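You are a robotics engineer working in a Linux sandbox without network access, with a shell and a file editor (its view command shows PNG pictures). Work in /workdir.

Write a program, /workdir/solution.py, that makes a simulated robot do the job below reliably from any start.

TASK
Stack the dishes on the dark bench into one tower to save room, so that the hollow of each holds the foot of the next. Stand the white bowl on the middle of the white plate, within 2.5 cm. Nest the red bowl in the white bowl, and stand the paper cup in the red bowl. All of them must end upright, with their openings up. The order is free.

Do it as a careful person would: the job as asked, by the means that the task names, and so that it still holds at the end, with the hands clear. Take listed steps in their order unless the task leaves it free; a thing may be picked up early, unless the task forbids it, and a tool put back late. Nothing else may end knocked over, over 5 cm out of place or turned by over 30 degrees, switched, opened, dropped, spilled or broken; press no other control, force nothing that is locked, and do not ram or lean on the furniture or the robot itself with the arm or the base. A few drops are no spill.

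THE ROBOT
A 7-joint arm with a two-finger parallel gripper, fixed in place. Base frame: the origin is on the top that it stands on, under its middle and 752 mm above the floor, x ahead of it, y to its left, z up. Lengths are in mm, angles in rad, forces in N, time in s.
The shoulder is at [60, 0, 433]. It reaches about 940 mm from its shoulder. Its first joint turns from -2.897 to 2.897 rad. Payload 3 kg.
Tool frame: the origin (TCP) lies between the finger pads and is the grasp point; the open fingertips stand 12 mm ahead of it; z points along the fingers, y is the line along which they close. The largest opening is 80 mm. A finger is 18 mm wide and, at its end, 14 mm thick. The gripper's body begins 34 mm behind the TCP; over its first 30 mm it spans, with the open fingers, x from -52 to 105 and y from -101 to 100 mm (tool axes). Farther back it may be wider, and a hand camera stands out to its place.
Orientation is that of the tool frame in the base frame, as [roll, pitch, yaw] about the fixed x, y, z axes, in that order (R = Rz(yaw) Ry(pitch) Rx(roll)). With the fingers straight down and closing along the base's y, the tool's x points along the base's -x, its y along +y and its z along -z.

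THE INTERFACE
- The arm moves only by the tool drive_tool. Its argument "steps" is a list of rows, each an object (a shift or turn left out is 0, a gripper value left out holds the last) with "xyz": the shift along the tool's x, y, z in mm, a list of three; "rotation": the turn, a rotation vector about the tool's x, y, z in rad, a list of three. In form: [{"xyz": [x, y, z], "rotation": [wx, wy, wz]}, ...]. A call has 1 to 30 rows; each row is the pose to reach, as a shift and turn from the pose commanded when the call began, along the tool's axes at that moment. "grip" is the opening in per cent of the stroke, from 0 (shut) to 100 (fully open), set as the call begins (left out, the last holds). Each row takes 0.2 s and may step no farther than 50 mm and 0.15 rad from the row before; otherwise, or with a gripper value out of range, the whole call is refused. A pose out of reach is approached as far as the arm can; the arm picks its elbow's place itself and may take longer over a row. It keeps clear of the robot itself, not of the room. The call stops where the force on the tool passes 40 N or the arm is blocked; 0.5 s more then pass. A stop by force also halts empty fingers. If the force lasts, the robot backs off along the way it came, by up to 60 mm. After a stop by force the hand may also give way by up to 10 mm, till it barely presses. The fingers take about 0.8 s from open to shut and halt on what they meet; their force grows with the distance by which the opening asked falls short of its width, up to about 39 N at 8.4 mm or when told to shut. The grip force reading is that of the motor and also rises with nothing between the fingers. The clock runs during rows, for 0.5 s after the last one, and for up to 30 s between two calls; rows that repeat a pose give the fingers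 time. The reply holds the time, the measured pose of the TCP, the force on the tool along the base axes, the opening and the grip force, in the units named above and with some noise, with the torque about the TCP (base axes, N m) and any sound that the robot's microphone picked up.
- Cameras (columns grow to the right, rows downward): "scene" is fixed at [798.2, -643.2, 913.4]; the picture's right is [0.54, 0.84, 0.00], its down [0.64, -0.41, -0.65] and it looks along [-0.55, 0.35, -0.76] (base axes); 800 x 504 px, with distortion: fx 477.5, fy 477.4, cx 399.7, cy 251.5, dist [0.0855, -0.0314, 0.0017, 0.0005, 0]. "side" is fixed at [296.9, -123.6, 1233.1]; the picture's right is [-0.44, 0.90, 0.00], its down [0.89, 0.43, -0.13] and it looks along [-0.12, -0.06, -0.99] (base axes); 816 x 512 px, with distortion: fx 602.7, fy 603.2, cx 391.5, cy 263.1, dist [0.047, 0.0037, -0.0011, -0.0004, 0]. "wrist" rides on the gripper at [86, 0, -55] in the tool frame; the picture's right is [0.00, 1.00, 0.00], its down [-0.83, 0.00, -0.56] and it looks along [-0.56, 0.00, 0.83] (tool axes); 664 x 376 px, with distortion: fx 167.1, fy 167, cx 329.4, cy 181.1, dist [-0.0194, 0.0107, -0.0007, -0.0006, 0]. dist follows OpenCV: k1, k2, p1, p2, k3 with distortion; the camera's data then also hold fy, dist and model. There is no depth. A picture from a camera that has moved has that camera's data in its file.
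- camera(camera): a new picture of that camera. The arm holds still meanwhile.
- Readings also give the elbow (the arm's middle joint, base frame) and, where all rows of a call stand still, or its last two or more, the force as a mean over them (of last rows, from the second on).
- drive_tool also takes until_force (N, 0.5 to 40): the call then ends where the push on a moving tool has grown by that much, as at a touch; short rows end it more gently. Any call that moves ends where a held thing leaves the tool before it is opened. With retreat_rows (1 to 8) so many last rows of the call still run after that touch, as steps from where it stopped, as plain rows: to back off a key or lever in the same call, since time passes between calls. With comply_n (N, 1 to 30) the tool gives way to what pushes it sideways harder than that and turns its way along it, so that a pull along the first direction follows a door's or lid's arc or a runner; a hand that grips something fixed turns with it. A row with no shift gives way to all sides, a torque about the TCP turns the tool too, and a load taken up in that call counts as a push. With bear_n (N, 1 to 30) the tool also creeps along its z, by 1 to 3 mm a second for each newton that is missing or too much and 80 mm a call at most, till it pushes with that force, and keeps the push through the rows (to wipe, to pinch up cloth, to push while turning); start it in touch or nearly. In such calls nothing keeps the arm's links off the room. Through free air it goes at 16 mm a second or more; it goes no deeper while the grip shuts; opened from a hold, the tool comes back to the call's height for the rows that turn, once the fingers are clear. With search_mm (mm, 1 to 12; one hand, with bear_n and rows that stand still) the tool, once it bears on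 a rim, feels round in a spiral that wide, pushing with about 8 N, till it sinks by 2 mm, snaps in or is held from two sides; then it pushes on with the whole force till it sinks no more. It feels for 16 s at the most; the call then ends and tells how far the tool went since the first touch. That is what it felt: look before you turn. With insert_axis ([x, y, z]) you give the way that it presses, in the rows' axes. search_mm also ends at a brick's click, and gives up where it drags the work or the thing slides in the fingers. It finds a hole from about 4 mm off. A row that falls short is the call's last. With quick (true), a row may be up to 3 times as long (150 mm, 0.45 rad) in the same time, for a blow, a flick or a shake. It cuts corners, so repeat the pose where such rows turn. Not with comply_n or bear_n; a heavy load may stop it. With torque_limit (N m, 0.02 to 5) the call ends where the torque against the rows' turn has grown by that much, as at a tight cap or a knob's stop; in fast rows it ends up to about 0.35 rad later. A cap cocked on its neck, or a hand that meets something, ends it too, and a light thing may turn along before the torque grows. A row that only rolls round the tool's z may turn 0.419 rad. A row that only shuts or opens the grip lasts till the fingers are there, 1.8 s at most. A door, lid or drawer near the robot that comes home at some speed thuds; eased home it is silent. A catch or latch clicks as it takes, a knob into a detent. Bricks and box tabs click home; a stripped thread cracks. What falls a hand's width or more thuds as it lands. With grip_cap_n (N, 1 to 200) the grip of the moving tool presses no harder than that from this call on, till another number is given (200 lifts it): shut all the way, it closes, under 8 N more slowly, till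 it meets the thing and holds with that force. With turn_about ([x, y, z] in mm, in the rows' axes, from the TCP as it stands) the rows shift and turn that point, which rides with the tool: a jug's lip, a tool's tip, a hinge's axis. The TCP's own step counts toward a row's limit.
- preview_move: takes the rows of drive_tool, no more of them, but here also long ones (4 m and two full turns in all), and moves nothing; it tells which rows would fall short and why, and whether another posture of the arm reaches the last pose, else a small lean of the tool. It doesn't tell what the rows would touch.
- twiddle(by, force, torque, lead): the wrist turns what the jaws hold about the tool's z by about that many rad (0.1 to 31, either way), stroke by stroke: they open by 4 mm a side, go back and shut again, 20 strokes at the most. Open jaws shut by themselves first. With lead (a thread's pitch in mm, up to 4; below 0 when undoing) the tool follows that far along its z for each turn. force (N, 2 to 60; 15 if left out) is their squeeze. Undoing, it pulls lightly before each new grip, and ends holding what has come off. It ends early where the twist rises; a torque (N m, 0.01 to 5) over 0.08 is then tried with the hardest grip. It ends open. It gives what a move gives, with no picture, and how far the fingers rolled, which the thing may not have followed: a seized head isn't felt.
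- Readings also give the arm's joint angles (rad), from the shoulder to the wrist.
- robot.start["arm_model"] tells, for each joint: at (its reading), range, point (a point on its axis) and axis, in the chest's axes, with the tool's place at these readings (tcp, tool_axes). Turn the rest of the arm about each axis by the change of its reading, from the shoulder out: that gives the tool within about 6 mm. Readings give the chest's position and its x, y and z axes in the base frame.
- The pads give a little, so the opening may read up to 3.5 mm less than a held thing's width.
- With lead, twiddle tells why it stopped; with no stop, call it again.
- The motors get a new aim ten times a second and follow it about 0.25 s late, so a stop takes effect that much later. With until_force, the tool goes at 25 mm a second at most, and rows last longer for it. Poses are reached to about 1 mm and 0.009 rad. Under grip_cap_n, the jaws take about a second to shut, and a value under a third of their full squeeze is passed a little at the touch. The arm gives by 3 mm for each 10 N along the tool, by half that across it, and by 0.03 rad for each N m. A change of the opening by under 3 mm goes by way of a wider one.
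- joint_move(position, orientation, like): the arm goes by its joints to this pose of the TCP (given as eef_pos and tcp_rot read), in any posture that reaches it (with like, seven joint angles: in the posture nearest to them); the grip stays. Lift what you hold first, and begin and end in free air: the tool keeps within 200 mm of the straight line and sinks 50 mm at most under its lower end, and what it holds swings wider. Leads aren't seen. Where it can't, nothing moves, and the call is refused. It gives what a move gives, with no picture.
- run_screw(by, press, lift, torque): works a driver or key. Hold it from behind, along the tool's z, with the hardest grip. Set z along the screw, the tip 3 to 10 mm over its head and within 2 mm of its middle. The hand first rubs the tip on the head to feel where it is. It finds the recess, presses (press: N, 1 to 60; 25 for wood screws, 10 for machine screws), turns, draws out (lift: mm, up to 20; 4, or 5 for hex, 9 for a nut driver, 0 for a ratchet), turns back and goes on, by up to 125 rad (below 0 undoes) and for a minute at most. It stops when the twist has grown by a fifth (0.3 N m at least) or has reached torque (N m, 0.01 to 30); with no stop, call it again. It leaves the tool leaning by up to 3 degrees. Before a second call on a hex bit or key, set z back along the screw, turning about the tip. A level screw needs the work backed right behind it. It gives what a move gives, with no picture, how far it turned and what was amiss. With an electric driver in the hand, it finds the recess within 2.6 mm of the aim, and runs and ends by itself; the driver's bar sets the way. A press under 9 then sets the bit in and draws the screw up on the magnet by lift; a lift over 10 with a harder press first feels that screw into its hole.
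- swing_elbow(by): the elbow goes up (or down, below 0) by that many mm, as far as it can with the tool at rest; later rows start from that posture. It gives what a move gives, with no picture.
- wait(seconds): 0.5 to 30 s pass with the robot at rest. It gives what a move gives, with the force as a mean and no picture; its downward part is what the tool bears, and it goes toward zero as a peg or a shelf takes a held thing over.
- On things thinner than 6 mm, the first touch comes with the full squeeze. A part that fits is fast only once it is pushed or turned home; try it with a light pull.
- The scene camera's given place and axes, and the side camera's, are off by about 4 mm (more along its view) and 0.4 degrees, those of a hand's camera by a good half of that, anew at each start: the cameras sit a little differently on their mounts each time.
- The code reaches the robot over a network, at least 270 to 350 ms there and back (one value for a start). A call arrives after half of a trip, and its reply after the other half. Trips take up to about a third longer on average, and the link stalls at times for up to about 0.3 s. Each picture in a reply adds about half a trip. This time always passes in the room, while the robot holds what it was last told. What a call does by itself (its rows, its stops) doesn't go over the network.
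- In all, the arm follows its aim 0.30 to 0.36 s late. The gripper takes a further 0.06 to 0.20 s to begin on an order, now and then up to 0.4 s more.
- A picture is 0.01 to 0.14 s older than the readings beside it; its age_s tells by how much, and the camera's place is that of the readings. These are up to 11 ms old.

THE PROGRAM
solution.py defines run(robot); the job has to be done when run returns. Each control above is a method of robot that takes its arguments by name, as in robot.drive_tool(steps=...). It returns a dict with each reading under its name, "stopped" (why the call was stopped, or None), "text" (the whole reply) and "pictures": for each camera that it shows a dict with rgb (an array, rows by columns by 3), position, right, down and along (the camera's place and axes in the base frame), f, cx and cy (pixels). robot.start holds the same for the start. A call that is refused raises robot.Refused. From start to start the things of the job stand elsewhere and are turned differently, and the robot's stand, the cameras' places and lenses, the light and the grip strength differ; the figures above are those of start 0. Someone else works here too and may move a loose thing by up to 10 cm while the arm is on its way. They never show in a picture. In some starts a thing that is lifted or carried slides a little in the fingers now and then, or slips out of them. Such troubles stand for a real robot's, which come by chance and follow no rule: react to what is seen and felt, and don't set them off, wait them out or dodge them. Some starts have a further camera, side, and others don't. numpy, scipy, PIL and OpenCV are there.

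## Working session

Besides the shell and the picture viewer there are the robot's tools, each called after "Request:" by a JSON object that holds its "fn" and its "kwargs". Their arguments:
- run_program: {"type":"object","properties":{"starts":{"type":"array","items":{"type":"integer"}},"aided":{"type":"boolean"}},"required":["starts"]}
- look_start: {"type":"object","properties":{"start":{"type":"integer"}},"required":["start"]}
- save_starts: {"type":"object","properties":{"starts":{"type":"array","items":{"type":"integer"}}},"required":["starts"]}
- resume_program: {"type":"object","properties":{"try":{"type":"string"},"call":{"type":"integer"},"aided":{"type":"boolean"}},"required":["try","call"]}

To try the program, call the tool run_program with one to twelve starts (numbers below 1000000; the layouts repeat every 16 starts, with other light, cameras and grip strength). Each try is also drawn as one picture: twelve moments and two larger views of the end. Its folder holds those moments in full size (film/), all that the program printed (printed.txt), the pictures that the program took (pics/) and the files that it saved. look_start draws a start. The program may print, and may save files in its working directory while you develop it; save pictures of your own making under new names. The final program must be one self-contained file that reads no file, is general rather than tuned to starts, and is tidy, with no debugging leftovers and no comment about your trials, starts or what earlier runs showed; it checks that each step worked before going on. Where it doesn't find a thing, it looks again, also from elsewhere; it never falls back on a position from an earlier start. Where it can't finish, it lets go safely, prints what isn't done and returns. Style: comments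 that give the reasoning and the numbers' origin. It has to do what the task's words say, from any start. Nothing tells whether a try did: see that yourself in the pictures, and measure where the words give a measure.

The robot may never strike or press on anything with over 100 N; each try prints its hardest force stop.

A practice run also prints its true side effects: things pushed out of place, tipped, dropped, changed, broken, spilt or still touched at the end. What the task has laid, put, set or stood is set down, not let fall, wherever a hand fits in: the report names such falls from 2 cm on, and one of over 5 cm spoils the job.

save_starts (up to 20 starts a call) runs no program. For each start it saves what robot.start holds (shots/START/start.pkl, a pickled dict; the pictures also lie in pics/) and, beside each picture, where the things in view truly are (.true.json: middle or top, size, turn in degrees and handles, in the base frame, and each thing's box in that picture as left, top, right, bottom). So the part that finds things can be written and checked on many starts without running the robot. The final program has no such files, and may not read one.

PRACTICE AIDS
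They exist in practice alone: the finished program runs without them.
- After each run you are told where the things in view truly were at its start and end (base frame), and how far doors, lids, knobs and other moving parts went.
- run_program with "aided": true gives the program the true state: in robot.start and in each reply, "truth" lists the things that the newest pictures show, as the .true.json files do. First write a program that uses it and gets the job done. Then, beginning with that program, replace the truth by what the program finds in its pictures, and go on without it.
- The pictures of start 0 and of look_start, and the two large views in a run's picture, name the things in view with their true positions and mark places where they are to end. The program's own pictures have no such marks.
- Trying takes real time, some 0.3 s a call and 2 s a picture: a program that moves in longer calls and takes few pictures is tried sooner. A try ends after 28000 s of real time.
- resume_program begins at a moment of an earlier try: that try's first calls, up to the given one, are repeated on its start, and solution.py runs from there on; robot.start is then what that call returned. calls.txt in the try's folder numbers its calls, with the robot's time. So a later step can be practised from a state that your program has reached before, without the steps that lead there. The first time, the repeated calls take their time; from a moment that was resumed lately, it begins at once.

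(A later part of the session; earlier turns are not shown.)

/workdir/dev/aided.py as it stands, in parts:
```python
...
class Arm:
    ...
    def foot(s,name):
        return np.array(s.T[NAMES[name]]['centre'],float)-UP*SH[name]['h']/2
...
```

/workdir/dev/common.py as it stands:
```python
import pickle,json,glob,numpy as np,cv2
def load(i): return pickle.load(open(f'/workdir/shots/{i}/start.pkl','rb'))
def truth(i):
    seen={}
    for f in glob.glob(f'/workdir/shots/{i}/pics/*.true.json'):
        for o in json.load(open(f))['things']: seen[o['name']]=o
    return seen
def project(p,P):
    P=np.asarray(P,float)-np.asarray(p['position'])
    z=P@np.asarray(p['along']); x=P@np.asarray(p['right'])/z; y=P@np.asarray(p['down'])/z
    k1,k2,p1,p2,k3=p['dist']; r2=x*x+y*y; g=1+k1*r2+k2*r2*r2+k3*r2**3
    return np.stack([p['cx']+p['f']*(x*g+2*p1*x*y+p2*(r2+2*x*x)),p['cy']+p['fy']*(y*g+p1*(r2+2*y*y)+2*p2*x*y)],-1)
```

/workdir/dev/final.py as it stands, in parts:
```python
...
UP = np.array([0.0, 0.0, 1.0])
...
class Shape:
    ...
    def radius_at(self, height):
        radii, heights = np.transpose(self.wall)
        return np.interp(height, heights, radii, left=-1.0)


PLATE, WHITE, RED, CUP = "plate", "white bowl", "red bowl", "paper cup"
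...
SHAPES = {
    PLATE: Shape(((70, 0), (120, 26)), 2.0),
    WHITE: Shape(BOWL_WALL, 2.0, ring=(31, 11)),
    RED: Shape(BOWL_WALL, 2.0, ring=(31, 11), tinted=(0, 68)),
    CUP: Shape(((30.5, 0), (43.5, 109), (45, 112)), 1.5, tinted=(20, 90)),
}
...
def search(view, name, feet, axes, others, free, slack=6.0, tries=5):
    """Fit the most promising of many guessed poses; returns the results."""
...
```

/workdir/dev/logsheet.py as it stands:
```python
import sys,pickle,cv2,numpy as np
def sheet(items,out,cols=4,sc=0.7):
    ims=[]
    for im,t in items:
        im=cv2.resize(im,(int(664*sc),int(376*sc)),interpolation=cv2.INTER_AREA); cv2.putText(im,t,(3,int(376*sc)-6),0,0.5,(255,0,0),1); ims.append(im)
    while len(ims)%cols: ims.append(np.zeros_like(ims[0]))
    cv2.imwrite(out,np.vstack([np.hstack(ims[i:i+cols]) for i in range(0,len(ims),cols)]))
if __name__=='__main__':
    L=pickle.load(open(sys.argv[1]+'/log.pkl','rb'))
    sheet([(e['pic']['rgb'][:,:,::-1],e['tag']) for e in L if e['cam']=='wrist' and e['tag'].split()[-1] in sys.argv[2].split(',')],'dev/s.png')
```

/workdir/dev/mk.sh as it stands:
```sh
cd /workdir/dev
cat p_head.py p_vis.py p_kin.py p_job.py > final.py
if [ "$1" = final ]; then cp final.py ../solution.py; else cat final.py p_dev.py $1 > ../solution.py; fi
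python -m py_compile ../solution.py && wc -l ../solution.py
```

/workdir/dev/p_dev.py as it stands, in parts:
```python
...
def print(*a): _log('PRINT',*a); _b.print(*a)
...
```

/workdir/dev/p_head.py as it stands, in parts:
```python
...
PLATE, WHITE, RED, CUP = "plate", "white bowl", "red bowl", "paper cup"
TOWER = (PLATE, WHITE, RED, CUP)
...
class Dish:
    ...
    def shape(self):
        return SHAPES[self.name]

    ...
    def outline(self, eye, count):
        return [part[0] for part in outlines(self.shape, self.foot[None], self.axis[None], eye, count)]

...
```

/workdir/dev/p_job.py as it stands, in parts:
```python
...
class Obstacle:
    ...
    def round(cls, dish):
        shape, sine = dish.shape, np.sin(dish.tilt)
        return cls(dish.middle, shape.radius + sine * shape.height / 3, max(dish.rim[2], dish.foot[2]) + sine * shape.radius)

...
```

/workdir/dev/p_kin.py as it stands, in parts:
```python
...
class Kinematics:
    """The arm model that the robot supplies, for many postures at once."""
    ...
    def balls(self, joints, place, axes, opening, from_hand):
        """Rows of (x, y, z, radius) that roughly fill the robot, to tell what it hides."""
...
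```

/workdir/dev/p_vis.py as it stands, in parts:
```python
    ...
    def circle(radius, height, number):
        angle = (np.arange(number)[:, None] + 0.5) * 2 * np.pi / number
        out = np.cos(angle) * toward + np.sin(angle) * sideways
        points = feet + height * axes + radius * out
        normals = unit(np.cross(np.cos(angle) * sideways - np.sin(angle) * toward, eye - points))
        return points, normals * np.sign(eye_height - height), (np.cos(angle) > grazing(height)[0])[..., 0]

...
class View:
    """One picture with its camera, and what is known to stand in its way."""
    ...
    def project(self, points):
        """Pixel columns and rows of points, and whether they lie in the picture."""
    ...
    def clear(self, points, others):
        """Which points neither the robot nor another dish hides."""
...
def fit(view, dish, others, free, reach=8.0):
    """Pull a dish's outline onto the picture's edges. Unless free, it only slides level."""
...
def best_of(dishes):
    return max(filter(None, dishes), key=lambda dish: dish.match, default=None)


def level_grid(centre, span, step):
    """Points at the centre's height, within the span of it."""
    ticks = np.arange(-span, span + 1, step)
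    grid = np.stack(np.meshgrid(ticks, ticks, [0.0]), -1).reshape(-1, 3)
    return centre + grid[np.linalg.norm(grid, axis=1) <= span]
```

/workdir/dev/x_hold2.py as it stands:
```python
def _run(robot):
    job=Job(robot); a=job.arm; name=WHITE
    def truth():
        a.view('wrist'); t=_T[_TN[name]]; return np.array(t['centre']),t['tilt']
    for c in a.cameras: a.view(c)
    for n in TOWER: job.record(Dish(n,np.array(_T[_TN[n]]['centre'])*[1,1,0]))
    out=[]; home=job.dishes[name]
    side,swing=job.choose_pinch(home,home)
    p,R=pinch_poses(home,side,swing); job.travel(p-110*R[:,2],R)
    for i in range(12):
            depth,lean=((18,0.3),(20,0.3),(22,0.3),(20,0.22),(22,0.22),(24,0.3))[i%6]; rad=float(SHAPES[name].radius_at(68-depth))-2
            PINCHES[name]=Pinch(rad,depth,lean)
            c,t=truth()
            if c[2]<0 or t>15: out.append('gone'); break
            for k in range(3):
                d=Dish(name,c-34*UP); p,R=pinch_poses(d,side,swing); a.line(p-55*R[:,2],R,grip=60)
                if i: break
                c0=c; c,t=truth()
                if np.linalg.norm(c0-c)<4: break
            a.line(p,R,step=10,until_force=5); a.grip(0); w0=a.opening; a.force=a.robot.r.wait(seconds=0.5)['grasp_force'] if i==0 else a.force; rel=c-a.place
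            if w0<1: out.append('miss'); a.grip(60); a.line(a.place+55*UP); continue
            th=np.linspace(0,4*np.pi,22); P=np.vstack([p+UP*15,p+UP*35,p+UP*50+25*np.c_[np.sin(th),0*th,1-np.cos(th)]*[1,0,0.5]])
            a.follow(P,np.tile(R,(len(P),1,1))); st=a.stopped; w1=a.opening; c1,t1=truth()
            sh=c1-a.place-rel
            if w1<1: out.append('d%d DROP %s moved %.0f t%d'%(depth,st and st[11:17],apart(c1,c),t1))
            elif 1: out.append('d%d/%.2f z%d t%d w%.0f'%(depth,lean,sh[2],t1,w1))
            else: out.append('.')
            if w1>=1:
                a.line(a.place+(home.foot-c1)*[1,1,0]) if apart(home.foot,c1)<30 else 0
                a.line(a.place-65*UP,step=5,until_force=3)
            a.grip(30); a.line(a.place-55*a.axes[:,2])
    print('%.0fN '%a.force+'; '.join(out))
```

View /workdir/runs/011_start48/film.png

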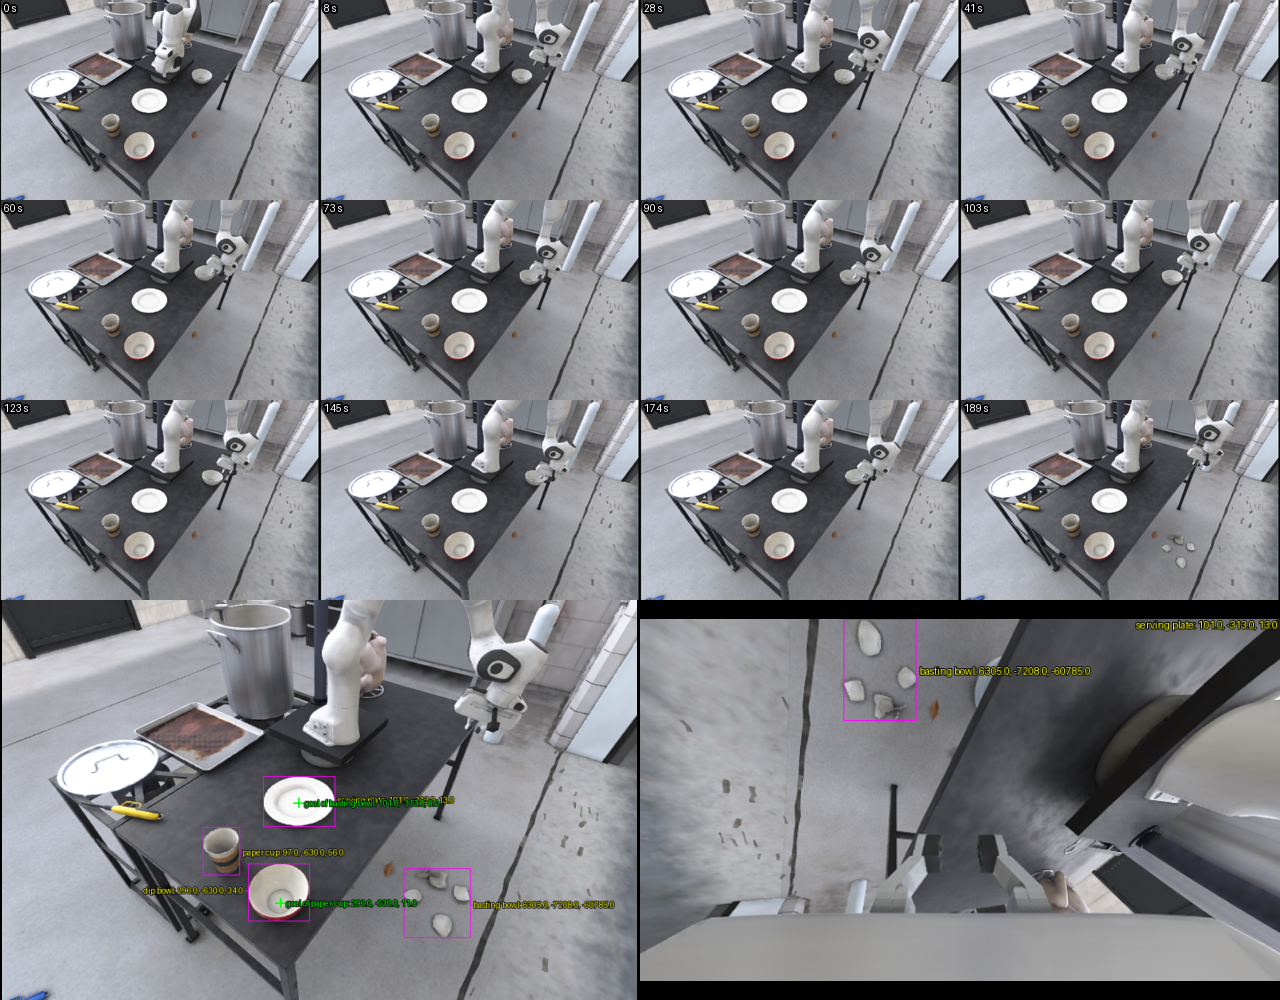

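Request:
{"fn": "run_program", "kwargs": {"starts": [45,47,39,44,48,56,58,64], "aided": true}}

```text
start 45: the program ran to its end; ended at 254 s after 126 calls; force stops 0; side effects: none; picture: runs/012_start45/film.png
truly, at the start (base frame, mm): basting bowl middle [18.0, -481.0, 34.0], turned 176.0 degrees; serving plate middle [224.0, -241.0, 13.0], turned -81.0 degrees; dip bowl middle [53.0, 312.0, 34.0], turned 38.0 degrees; paper cup middle [363.0, 129.0, 56.0], turned -76.0 degrees; lifting hook middle [418.0, -578.0, 7.0], turned -94.0 degrees; frying pot middle [738.0, -478.0, 194.0], turned 93.0 degrees
truly, at the end (base frame, mm): basting bowl middle [15.0, -482.0, 34.0], turned 170.0 degrees; serving plate middle [224.0, -241.0, 13.0], turned -81.0 degrees; dip bowl middle [53.0, 312.0, 34.0], turned 38.0 degrees; paper cup middle [363.0, 129.0, 56.0], turned -76.0 degrees
43N d18/0.30 z0 t2 w11; d20/0.30 z-1 t3 w10; d22/0.30 z-1 t1 w10; d20/0.22 z-6 t6 w10; d22/0.22 z-8 t8 w10; d24/0.30 z-6 t6 w10; d18/0.30 z0 t1 w10; d20/0.30 z0 t1 w10; d22/0.30 z-2 t4 w10; d20/0.22 z-5 t6 w10; d22/0.22 z-10 t6 w10; d24/0.30 z-7 t8 w10

start 47: the program ran to its end; ended at 242 s after 117 calls; force stops 0; side effects: none; picture: runs/012_start47/film.png
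truly, at the start (base frame, mm): basting bowl middle [189.0, -406.0, 34.0], turned 114.0 degrees; serving plate middle [358.0, -83.0, 13.0], turned -28.0 degrees; dip bowl middle [102.0, 372.0, 34.0], turned -23.0 degrees; paper cup middle [396.0, 194.0, 56.0], turned -166.0 degrees; yellow lighter trigger middle [624.0, 360.0, 12.0], slid to -0.0 (shut 0.0, open 9.0); gas lighter middle [648.0, 377.0, 12.0], turned 23.0 degrees; stained sheet pan middle [792.0, -58.0, 13.0], turned 91.0 degrees
truly, at the end (base frame, mm): basting bowl middle [26.0, -396.0, 34.0], turned 117.0 degrees; serving plate middle [358.0, -83.0, 13.0], turned -28.0 degrees; dip bowl middle [102.0, 372.0, 34.0], turned -23.0 degrees; paper cup middle [396.0, 194.0, 56.0], turned -166.0 degrees
truly, parts that move: yellow lighter trigger slides from 0 (shut) to 9 (open) mm: -0 at the start, -0 to -0 on the way, -0 at the end
21N d18/0.30 z0 t1 w12; d20/0.30 z-2 t3 w11; d22/0.30 z-4 t4 w12; d20/0.22 z-31 t26 w14; d22/0.22 z-8 t8 w10; d24/0.30 z-28 t28 w11; d18/0.30 z-2 t2 w10; d20/0.30 z-1 t2 w10; d22/0.30 z-2 t3 w10; d20/0.22 z-6 t6 w10; d22/0.22 z-7 t6 w10; d24/0.30 z-24 t24 w11

start 39: the program ran to its end; ended at 253 s after 126 calls; force stops 0; side effects: baste bowl is still touched; picture: runs/012_start39/film.png
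truly, at the start (base frame, mm): basting bowl middle [189.0, -242.0, 34.0], turned -165.0 degrees; serving plate middle [530.0, -343.0, 13.0], turned -46.0 degrees; dip bowl middle [724.0, -571.0, 34.0], turned 1.0 degrees; paper cup middle [236.0, -592.0, 56.0], turned -79.0 degrees; lifting hook middle [-209.0, -240.0, 7.0], turned 131.0 degrees
truly, at the end (base frame, mm): basting bowl middle [195.0, -258.0, 42.0], turned -169.0 degrees; serving plate middle [530.0, -343.0, 13.0], turned -46.0 degrees; dip bowl middle [724.0, -571.0, 34.0], turned 1.0 degrees; paper cup middle [236.0, -592.0, 56.0], turned -79.0 degrees; lifting hook middle [-209.0, -240.0, 7.0], turned 131.0 degrees
23N d18/0.30 z-3 t2 w10; d20/0.30 z0 t1 w10; d22/0.30 z-32 t31 w13; d20/0.22 z-12 t11 w10; d22/0.22 z-8 t7 w10; d24/0.30 z-21 t21 w11; d18/0.30 z0 t1 w10; d20/0.30 z-5 t6 w11; d22/0.30 z-29 t29 w12; d20/0.22 z-6 t5 w10; d22/0.22 z-8 t8 w10; d24/0.30 z-26 t28 w11

start 44: the program ran to its end; ended at 244 s after 117 calls; force stops 0; side effects: none; picture: runs/012_start44/film.png
truly, at the start (base frame, mm): basting bowl middle [258.0, 540.0, 34.0], turned -73.0 degrees; serving plate middle [315.0, 181.0, 13.0], turned -12.0 degrees; dip bowl middle [424.0, -89.0, 34.0], turned -39.0 degrees; paper cup middle [191.0, -185.0, 56.0], turned 19.0 degrees
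truly, at the end (base frame, mm): basting bowl middle [271.0, 520.0, 34.0], turned -76.0 degrees; serving plate middle [315.0, 181.0, 13.0], turned -12.0 degrees; dip bowl middle [424.0, -89.0, 34.0], turned -39.0 degrees; paper cup middle [191.0, -185.0, 56.0], turned 19.0 degrees; lifting hook middle [-68.0, 728.0, 7.0], turned 86.0 degrees
25N d18/0.30 z0 t1 w12; d20/0.30 z-1 t2 w11; d22/0.30 z-29 t28 w12; d20/0.22 z-6 t6 w10; d22/0.22 z-14 t8 w11; d24/0.30 z-17 t16 w10; d18/0.30 z-1 t1 w10; d20/0.30 z0 t1 w10; d22/0.30 z-7 t7 w11; d20/0.22 z-7 t6 w10; d22/0.22 z-6 t6 w10; d24/0.30 z-20 t19 w11

start 48: the program ran to its end; ended at 236 s after 118 calls; force stops 0; side effects: none; picture: runs/012_start48/film.png
truly, at the start (base frame, mm): basting bowl middle [277.0, 105.0, 34.0], turned 10.0 degrees; serving plate middle [101.0, -313.0, 13.0], turned -40.0 degrees; dip bowl middle [296.0, -630.0, 34.0], turned -141.0 degrees; paper cup middle [97.0, -630.0, 56.0], turned -72.0 degrees
truly, at the end (base frame, mm): basting bowl middle [381.0, 163.0, 34.0], turned 19.0 degrees; serving plate middle [101.0, -313.0, 13.0], turned -40.0 degrees; dip bowl middle [296.0, -630.0, 34.0], turned -141.0 degrees; paper cup middle [97.0, -630.0, 56.0], turned -72.0 degrees
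20N d18/0.30 z0 t2 w12; d20/0.30 z-6 t4 w10; d22/0.30 z-28 t29 w12; d20/0.22 z-34 t31 w15; d22/0.22 z-10 t10 w11; d24/0.30 z-20 t19 w11; d18/0.30 z-1 t1 w10; d20/0.30 z-26 t18 w14; d22/0.30 z-2 t3 w11; d20/0.22 z-27 t28 w12; d22/0.22 z-14 t14 w11; d24/0.30 z-27 t27 w11

start 56: the program ran to its end; ended at 251 s after 116 calls; force stops 0; side effects: none; picture: runs/012_start56/film.png
truly, at the start (base frame, mm): basting bowl middle [333.0, 105.0, 34.0], turned 130.0 degrees; serving plate middle [624.0, 100.0, 13.0], turned -1.0 degrees; dip bowl middle [927.0, 166.0, 34.0], turned -110.0 degrees; paper cup middle [846.0, -110.0, 56.0], turned -43.0 degrees
truly, at the end (base frame, mm): basting bowl middle [304.0, 156.0, 34.0], turned 135.0 degrees; serving plate middle [624.0, 100.0, 13.0], turned -1.0 degrees; dip bowl middle [927.0, 166.0, 34.0], turned -110.0 degrees; paper cup middle [846.0, -110.0, 56.0], turned -43.0 degrees
43N d18/0.30 z-1 t2 w10; d20/0.30 z-1 t1 w10; d22/0.30 z-27 t24 w12; d20/0.22 z-6 t6 w10; d22/0.22 z-9 t8 w10; d24/0.30 z-13 t13 w10; d18/0.30 z0 t1 w10; d20/0.30 z-4 t1 w9; d22/0.30 z-3 t4 w10; d20/0.22 z-5 t5 w10; d22/0.22 z-7 t7 w10; d24/0.30 z-4 t5 w10

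start 58: the program ran to its end; ended at 255 s after 127 calls; force stops 0; side effects: none; picture: runs/012_start58/film.png
truly, at the start (base frame, mm): basting bowl middle [283.0, 317.0, 34.0], turned -141.0 degrees; serving plate middle [266.0, -31.0, 13.0], turned -101.0 degrees; dip bowl middle [391.0, -302.0, 34.0], turned 73.0 degrees; paper cup middle [121.0, -272.0, 56.0], turned 26.0 degrees
truly, at the end (base frame, mm): basting bowl middle [270.0, 327.0, 34.0], turned -144.0 degrees; serving plate middle [266.0, -31.0, 13.0], turned -101.0 degrees; dip bowl middle [391.0, -302.0, 34.0], turned 73.0 degrees; paper cup middle [121.0, -272.0, 56.0], turned 26.0 degrees; lifting hook middle [-68.0, 528.0, 7.0], turned 86.0 degrees
22N d18/0.30 z-1 t2 w11; d20/0.30 z-30 t25 w15; d22/0.30 z-4 t4 w10; d20/0.22 z-7 t7 w10; d22/0.22 z-7 t7 w10; d24/0.30 z-25 t24 w11; d18/0.30 z-2 t2 w10; d20/0.30 z-1 t2 w10; d22/0.30 z-29 t29 w12; d20/0.22 z-8 t9 w11; d22/0.22 z-7 t7 w10; d24/0.30 z-23 t24 w11

start 64: the program ran to its end; ended at 260 s after 127 calls; force stops 0; side effects: none; picture: runs/012_start64/film.png
truly, at the start (base frame, mm): basting bowl middle [277.0, 105.0, 34.0], turned 10.0 degrees; serving plate middle [101.0, -313.0, 13.0], turned -40.0 degrees; dip bowl middle [296.0, -630.0, 34.0], turned -141.0 degrees; paper cup middle [97.0, -630.0, 56.0], turned -72.0 degrees
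truly, at the end (base frame, mm): basting bowl middle [290.0, 112.0, 34.0], turned 17.0 degrees; serving plate middle [101.0, -313.0, 13.0], turned -40.0 degrees; dip bowl middle [296.0, -630.0, 34.0], turned -141.0 degrees; paper cup middle [97.0, -630.0, 56.0], turned -72.0 degrees
26N d18/0.30 z-1 t1 w11; d20/0.30 z-2 t2 w11; d22/0.30 z-4 t5 w11; d20/0.22 z-8 t7 w11; d22/0.22 z-12 t12 w11; d24/0.30 z-24 t25 w11; d18/0.30 z0 t1 w10; d20/0.30 z-3 t3 w10; d22/0.30 z-10 t10 w11; d20/0.22 z-11 t10 w10; d22/0.22 z-7 t7 w10; d24/0.30 z-25 t25 w11
```

```bash
cd /workdir/dev; python - <<'EOF'
s=open('x_hold2.py').read()
s=s.replace("name=WHITE","name=CUP").replace("c-34*UP","c-56*UP")
s=s.replace("depth,lean=((18,0.3),(20,0.3),(22,0.3),(20,0.22),(22,0.22),(24,0.3))[i%6]; rad=float(SHAPES[name].radius_at(68-depth))-2","depth,lean=((20,0.13),(27,0.13))[(i+int(abs(a.robot.start['eef_pos'][0])))%2]; rad=float(SHAPES[name].radius_at(112-depth))-1")
s=s.replace("elif 1: out.append('d%d/%.2f z%d t%d w%.0f'%(depth,lean,sh[2],t1,w1))","elif np.linalg.norm(sh)>4 or t1>3: out.append('d%d %s t%d w%.1f'%(depth,sh.astype(int).tolist(),t1,w1))").replace("out.append('.')","out.append('%d:%.1f'%(depth,w1))").replace("p-55*R","p-60*R").replace("a.place-55*a","a.place-60*a")
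open('x_hold3.py','w').write(s)
EOF
sh mk.sh x_hold3.py
```

```text
993 ../solution.py
```

Request:
{"fn": "run_program", "kwargs": {"starts": [45,47,39,44,48,56,58,64], "aided": true}}

```text
start 45: the program ran to its end; ended at 240 s after 115 calls; force stops 0; side effects: none; picture: runs/013_start45/film.png
truly, at the start (base frame, mm): basting bowl middle [18.0, -481.0, 34.0], turned 176.0 degrees; serving plate middle [224.0, -241.0, 13.0], turned -81.0 degrees; dip bowl middle [53.0, 312.0, 34.0], turned 38.0 degrees; paper cup middle [363.0, 129.0, 56.0], turned -76.0 degrees; lifting hook middle [418.0, -578.0, 7.0], turned -94.0 degrees; frying pot middle [738.0, -478.0, 194.0], turned 93.0 degrees
truly, at the end (base frame, mm): basting bowl middle [18.0, -481.0, 34.0], turned 176.0 degrees; serving plate middle [224.0, -241.0, 13.0], turned -81.0 degrees; dip bowl middle [53.0, 312.0, 34.0], turned 38.0 degrees; paper cup middle [280.0, 203.0, 56.0], turned -65.0 degrees; gas lighter middle [598.0, 327.0, 12.0], turned 23.0 degrees; yellow lighter trigger middle [574.0, 310.0, 12.0], slid to -0.0 (shut 0.0, open 9.0)
truly, parts that move: yellow lighter trigger slides from 0 (shut) to 9 (open) mm: -0 at the start, -0 to -0 on the way, -0 at the end
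43N 20:4.3; d27 DROP row 10 moved 4 t0; 20:3.1; 27:2.8; 20:2.6; 27:2.8; 20:3.3; d27 DROP row 15 moved 13 t0; d20 [0, 3, 0] t4 w2.5; 27:4.0; 20:3.9; 27:3.9

start 47: the program ran to its end; ended at 258 s after 126 calls; force stops 0; side effects: none; picture: runs/013_start47/film.png
truly, at the start (base frame, mm): basting bowl middle [189.0, -406.0, 34.0], turned 114.0 degrees; serving plate middle [358.0, -83.0, 13.0], turned -28.0 degrees; dip bowl middle [102.0, 372.0, 34.0], turned -23.0 degrees; paper cup middle [396.0, 194.0, 56.0], turned -166.0 degrees; yellow lighter trigger middle [624.0, 360.0, 12.0], slid to -0.0 (shut 0.0, open 9.0); gas lighter middle [648.0, 377.0, 12.0], turned 23.0 degrees; stained sheet pan middle [792.0, -58.0, 13.0], turned 91.0 degrees
truly, at the end (base frame, mm): basting bowl middle [189.0, -406.0, 34.0], turned 114.0 degrees; serving plate middle [358.0, -83.0, 13.0], turned -28.0 degrees; dip bowl middle [102.0, 372.0, 34.0], turned -23.0 degrees; paper cup middle [394.0, 197.0, 56.0], turned -173.0 degrees; gas lighter middle [648.0, 377.0, 12.0], turned 23.0 degrees; yellow lighter trigger middle [624.0, 360.0, 12.0], slid to -0.0 (shut 0.0, open 9.0)
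truly, parts that move: yellow lighter trigger slides from 0 (shut) to 9 (open) mm: -0 at the start, -0 to -0 on the way, -0 at the end
21N 20:4.0; 27:4.0; 20:4.1; 27:4.0; 20:3.9; 27:3.7; 20:3.1; 27:2.7; 20:3.0; 27:3.7; 20:3.1; 27:2.5

start 39: the program ran to its end; ended at 233 s after 116 calls; force stops 0; side effects: none; picture: runs/013_start39/film.png
truly, at the start (base frame, mm): basting bowl middle [189.0, -242.0, 34.0], turned -165.0 degrees; serving plate middle [530.0, -343.0, 13.0], turned -46.0 degrees; dip bowl middle [724.0, -571.0, 34.0], turned 1.0 degrees; paper cup middle [236.0, -592.0, 56.0], turned -79.0 degrees; lifting hook middle [-209.0, -240.0, 7.0], turned 131.0 degrees
truly, at the end (base frame, mm): basting bowl middle [189.0, -242.0, 34.0], turned -165.0 degrees; serving plate middle [530.0, -343.0, 13.0], turned -46.0 degrees; dip bowl middle [724.0, -571.0, 34.0], turned 1.0 degrees; paper cup middle [236.0, -631.0, 56.0], turned -96.0 degrees; gas lighter middle [304.0, -1007.0, 12.0], turned -112.0 degrees; yellow lighter trigger middle [309.0, -978.0, 12.0], slid to -0.0 (shut 0.0, open 9.0); stained sheet pan middle [-106.0, -802.0, 13.0], turned -44.0 degrees
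truly, parts that move: yellow lighter trigger slides from 0 (shut) to 9 (open) mm: -0 at the start, -0 to -0 on the way, -0 at the end
23N d27 DROP row 11 moved 23 t0; 20:3.1; d27 DROP None moved 13 t0; 20:2.9; 27:2.6; 20:2.9; 27:3.2; 20:2.6; d27 DROP row 16 moved 45 t0; 20:4.5; d27 DROP row 12 moved 23 t0; 20:2.6

start 44: the program ran to its end; ended at 256 s after 117 calls; force stops 0; side effects: none; picture: runs/013_start44/film.png
truly, at the start (base frame, mm): basting bowl middle [258.0, 540.0, 34.0], turned -73.0 degrees; serving plate middle [315.0, 181.0, 13.0], turned -12.0 degrees; dip bowl middle [424.0, -89.0, 34.0], turned -39.0 degrees; paper cup middle [191.0, -185.0, 56.0], turned 19.0 degrees
truly, at the end (base frame, mm): basting bowl middle [258.0, 540.0, 34.0], turned -73.0 degrees; serving plate middle [315.0, 181.0, 13.0], turned -12.0 degrees; dip bowl middle [424.0, -89.0, 34.0], turned -39.0 degrees; paper cup middle [276.0, -184.0, 56.0], turned 8.0 degrees
truly, parts that move: yellow lighter trigger slides from 0 (shut) to 9 (open) mm: -0 at the start, -0 to -0 on the way, -0 at the end
25N 20:4.5; 27:4.3; 20:4.6; 27:4.2; 20:4.1; 27:4.2; 20:4.0; 27:3.9; 20:3.8; 27:3.2; 20:2.9; 27:3.5

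start 48: the program ran to its end; ended at 254 s after 126 calls; force stops 0; side effects: none; picture: runs/013_start48/film.png
truly, at the start (base frame, mm): basting bowl middle [277.0, 105.0, 34.0], turned 10.0 degrees; serving plate middle [101.0, -313.0, 13.0], turned -40.0 degrees; dip bowl middle [296.0, -630.0, 34.0], turned -141.0 degrees; paper cup middle [97.0, -630.0, 56.0], turned -72.0 degrees
truly, at the end (base frame, mm): basting bowl middle [277.0, 105.0, 34.0], turned 10.0 degrees; serving plate middle [101.0, -313.0, 13.0], turned -40.0 degrees; dip bowl middle [296.0, -630.0, 34.0], turned -141.0 degrees; paper cup middle [99.0, -629.0, 56.0], turned -64.0 degrees; gas lighter middle [-348.0, -677.0, 12.0], turned -157.0 degrees
truly, parts that move: yellow lighter trigger slides from 0 (shut) to 9 (open) mm: -0 at the start, -0 to -0 on the way, -0 at the end
20N 27:4.3; 20:4.9; 27:4.4; 20:4.4; 27:4.4; 20:4.4; 27:4.5; 20:4.6; 27:4.6; 20:4.6; 27:4.3; 20:4.4

start 56: the program ran to its end; ended at 269 s after 126 calls; force stops 0; side effects: none; picture: runs/013_start56/film.png
truly, at the start (base frame, mm): basting bowl middle [333.0, 105.0, 34.0], turned 130.0 degrees; serving plate middle [624.0, 100.0, 13.0], turned -1.0 degrees; dip bowl middle [927.0, 166.0, 34.0], turned -110.0 degrees; paper cup middle [846.0, -110.0, 56.0], turned -43.0 degrees
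truly, at the end (base frame, mm): basting bowl middle [333.0, 105.0, 34.0], turned 130.0 degrees; serving plate middle [624.0, 100.0, 13.0], turned -1.0 degrees; dip bowl middle [927.0, 166.0, 34.0], turned -110.0 degrees; paper cup middle [847.0, -110.0, 56.0], turned -46.0 degrees; gas lighter middle [1027.0, -498.0, 12.0], turned -67.0 degrees
truly, parts that move: yellow lighter trigger slides from 0 (shut) to 9 (open) mm: -0 at the start, -0 to -0 on the way, -0 at the end
44N 27:4.3; 20:4.2; 27:4.2; 20:4.1; 27:4.3; 20:4.5; 27:4.4; 20:4.3; 27:4.2; 20:4.2; 27:4.2; 20:4.2

start 58: the program ran to its end; ended at 265 s after 127 calls; force stops 0; side effects: none; picture: runs/013_start58/film.png
truly, at the start (base frame, mm): basting bowl middle [283.0, 317.0, 34.0], turned -141.0 degrees; serving plate middle [266.0, -31.0, 13.0], turned -101.0 degrees; dip bowl middle [391.0, -302.0, 34.0], turned 73.0 degrees; paper cup middle [121.0, -272.0, 56.0], turned 26.0 degrees
truly, at the end (base frame, mm): basting bowl middle [283.0, 317.0, 34.0], turned -141.0 degrees; serving plate middle [266.0, -31.0, 13.0], turned -101.0 degrees; dip bowl middle [391.0, -302.0, 34.0], turned 73.0 degrees; paper cup middle [121.0, -273.0, 56.0], turned 26.0 degrees; gas lighter middle [-248.0, -377.0, 12.0], turned -157.0 degrees; yellow lighter trigger middle [-224.0, -360.0, 12.0], slid to -0.0 (shut 0.0, open 9.0)
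truly, parts that move: yellow lighter trigger slides from 0 (shut) to 9 (open) mm: -0 at the start, -0 to -0 on the way, -0 at the end
22N 27:4.6; 20:4.7; 27:4.5; 20:4.3; 27:4.6; 20:4.4; 27:4.5; 20:4.5; 27:4.6; 20:4.5; 27:4.6; 20:4.4

start 64: the program ran to its end; ended at 249 s after 116 calls; force stops 0; side effects: none; picture: runs/013_start64/film.png
truly, at the start (base frame, mm): basting bowl middle [277.0, 105.0, 34.0], turned 10.0 degrees; serving plate middle [101.0, -313.0, 13.0], turned -40.0 degrees; dip bowl middle [296.0, -630.0, 34.0], turned -141.0 degrees; paper cup middle [97.0, -630.0, 56.0], turned -72.0 degrees
truly, at the end (base frame, mm): basting bowl middle [277.0, 105.0, 34.0], turned 10.0 degrees; serving plate middle [101.0, -313.0, 13.0], turned -40.0 degrees; dip bowl middle [296.0, -630.0, 34.0], turned -141.0 degrees; paper cup middle [150.0, -648.0, 56.0], turned -60.0 degrees
truly, parts that move: yellow lighter trigger slides from 0 (shut) to 9 (open) mm: -0 at the start, -0 to -0 on the way, -0 at the end
26N 20:3.8; 27:3.6; 20:3.7; 27:3.3; 20:3.5; 27:2.9; 20:2.8; 27:2.7; 20:2.7; d27 [-2, -1, -1] t5 w3.4; 20:4.3; 27:4.3
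```

```bash
cd /workdir; python - <<'EOF'
import sys,pickle,re; sys.path.insert(0,'/workdir/dev')
from logsheet import sheet
items=[]
for r in ('37','39','43','47'):
    L={e['n']:e for e in pickle.load(open(f'runs/009_start{r}/log.pkl','rb'))}; n=None;k=0
    for l in open(f'runs/009_start{r}/log.txt'):
        if 'PIC' in l: n=int(l.split()[0])
        m=re.search(r'SEE white.*err \[(.*)\]',l)
        if m and max(abs(float(x)) for x in m[1].split(','))>25 and L[n]['cam']=='wrist' and k<3: items.append((L[n]['pic']['rgb'][:,:,::-1],f'{r} {n}')); k+=1
sheet(items,'dev/s.png',cols=3,sc=0.9)
EOF
```

```text
(no output)
```

View /workdir/dev/s.png

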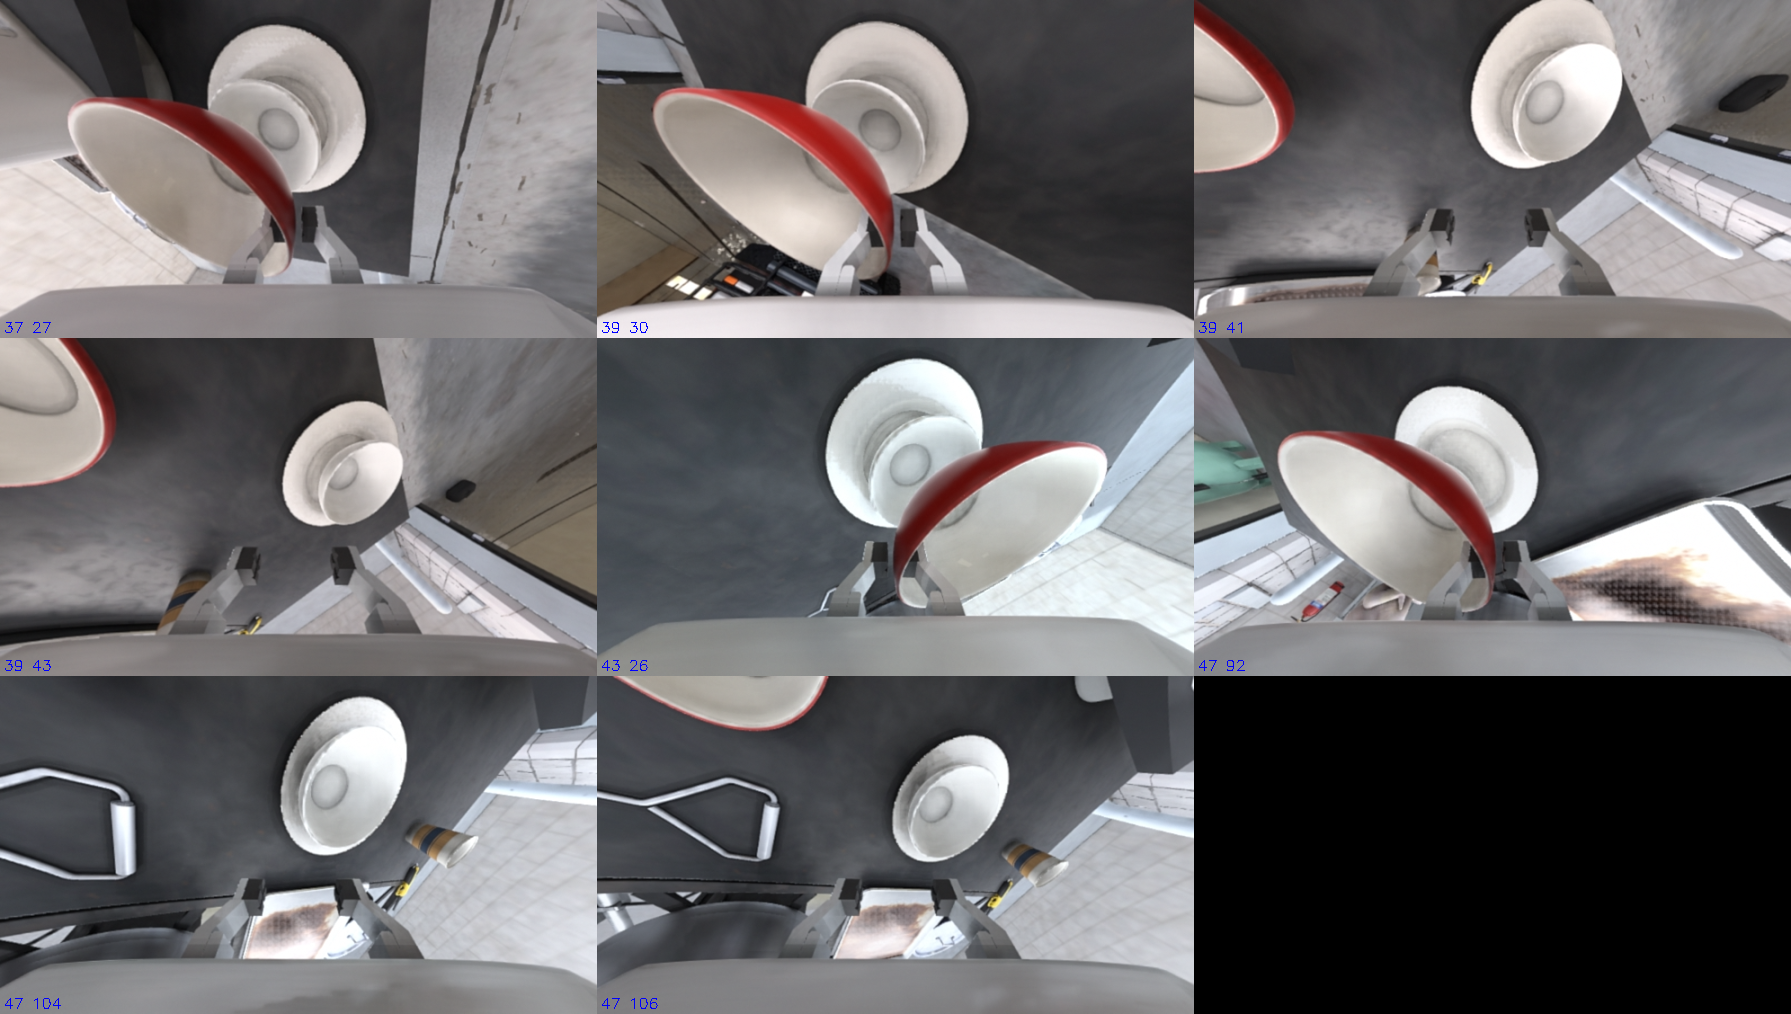

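```bash
cd /workdir/dev; cat > lib.py <<'EOF'
import glob,pickle,sys,re
exec(''.join(open('/workdir/dev/'+f).read() for f in('p_head.py','p_vis.py','p_kin.py','p_job.py')))
import common
from logsheet import sheet
TN={'white bowl':'basting bowl','red bowl':'dip bowl','paper cup':'paper cup','plate':'serving plate'}
KIN=Kinematics(common.load(0))
def log(run): return {e['n']:e for e in pickle.load(open(f'/workdir/runs/{run}/log.pkl','rb'))}
def view_of(e):
    w=e['cam']=='wrist'; return View(e['pic'],KIN.balls(e.get('q'),e['p'],e['R'],e['width'],w),w)
def true(e,n): return Dish(n,np.array(e['truth'][TN[n]]['centre'])-UP*SHAPES[n].height/2)
def draw(e,dishes,others=(),zoom=2,crop=None):
    v=view_of(e); im=cv2.resize(e['pic']['rgb'][:,:,::-1],None,fx=zoom,fy=zoom,interpolation=cv2.INTER_CUBIC)
    for d,col in zip(dishes,((0,200,0),(0,0,255),(255,0,0),(0,200,255))):
        if d is None: continue
        P,N,K,S=d.outline(v.eye,72); u,w,seen=v.project(P); ok=S&seen&v.clear(P,[o for o in others if o.name!=d.name])
        for a,b in zip(u[ok],w[ok]): cv2.circle(im,(int((a+.5)*zoom),int((b+.5)*zoom)),1,col,-1)
    if crop is not None:
        u,w,_=v.project(crop[None]); h,wd=im.shape[:2]; x=int(np.clip(u[0]*zoom-332,0,wd-664)); y=int(np.clip(w[0]*zoom-188,0,h-376)); im=im[y:y+376,x:x+664]
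    return np.ascontiguousarray(im)
EOF
cat > t1.py <<'EOF'
from lib import *
items=[]
for r,n in((37,27),(39,30),(39,41),(43,26),(47,92),(47,104)):
    e=log(f'009_start{r}')[n]; v=view_of(e); others=[true(e,k) for k in TOWER if k!=WHITE]
    t=true(e,WHITE); a=fit(v,t,others,True); b=best_of(search(v,WHITE,level_grid(t.foot,130,5),UP,others,True,4.0))
    print(r,n,t.foot,true(e,PLATE).foot,e['truth'][TN[WHITE]]['tilt'],'|',a.foot.round(),round(a.match,2),b.foot.round(),round(b.match,2))
    items.append((draw(e,[a,b],others,crop=t.middle),f'{r} {n}'))
sheet(items,'s.png',3,0.95)
EOF
python t1.py
```

```text
37 27 [317.  76.   5.] [318.  78.   0.] 0 | [314.  73.   2.] 0.61 [342. 124.  22.] 0.58
39 30 [ 531. -341.    5.] [ 530. -343.    0.] 0 | [ 533. -339.    4.] 0.73 [ 478. -362.   27.] 0.55
39 41 [ 531. -341.    5.] [ 530. -343.    0.] 0 | [ 530. -339.    8.] 0.76 [ 529. -339.    9.] 0.78
43 26 [434. 223.   5.] [432. 222.   0.] 0 | [437. 221.   8.] 0.61 [447. 175.  21.] 0.62
47 92 [ 356. -157.    5.] [ 356. -118.    0.] 0 | [ 356. -157.    5.] 0.0 [362. -57.  27.] 0.81
47 104 [ 357. -156.    5.] [ 356. -118.    0.] 0 | [ 354. -165.   17.] 0.59 [ 354. -167.   18.] 0.61
```

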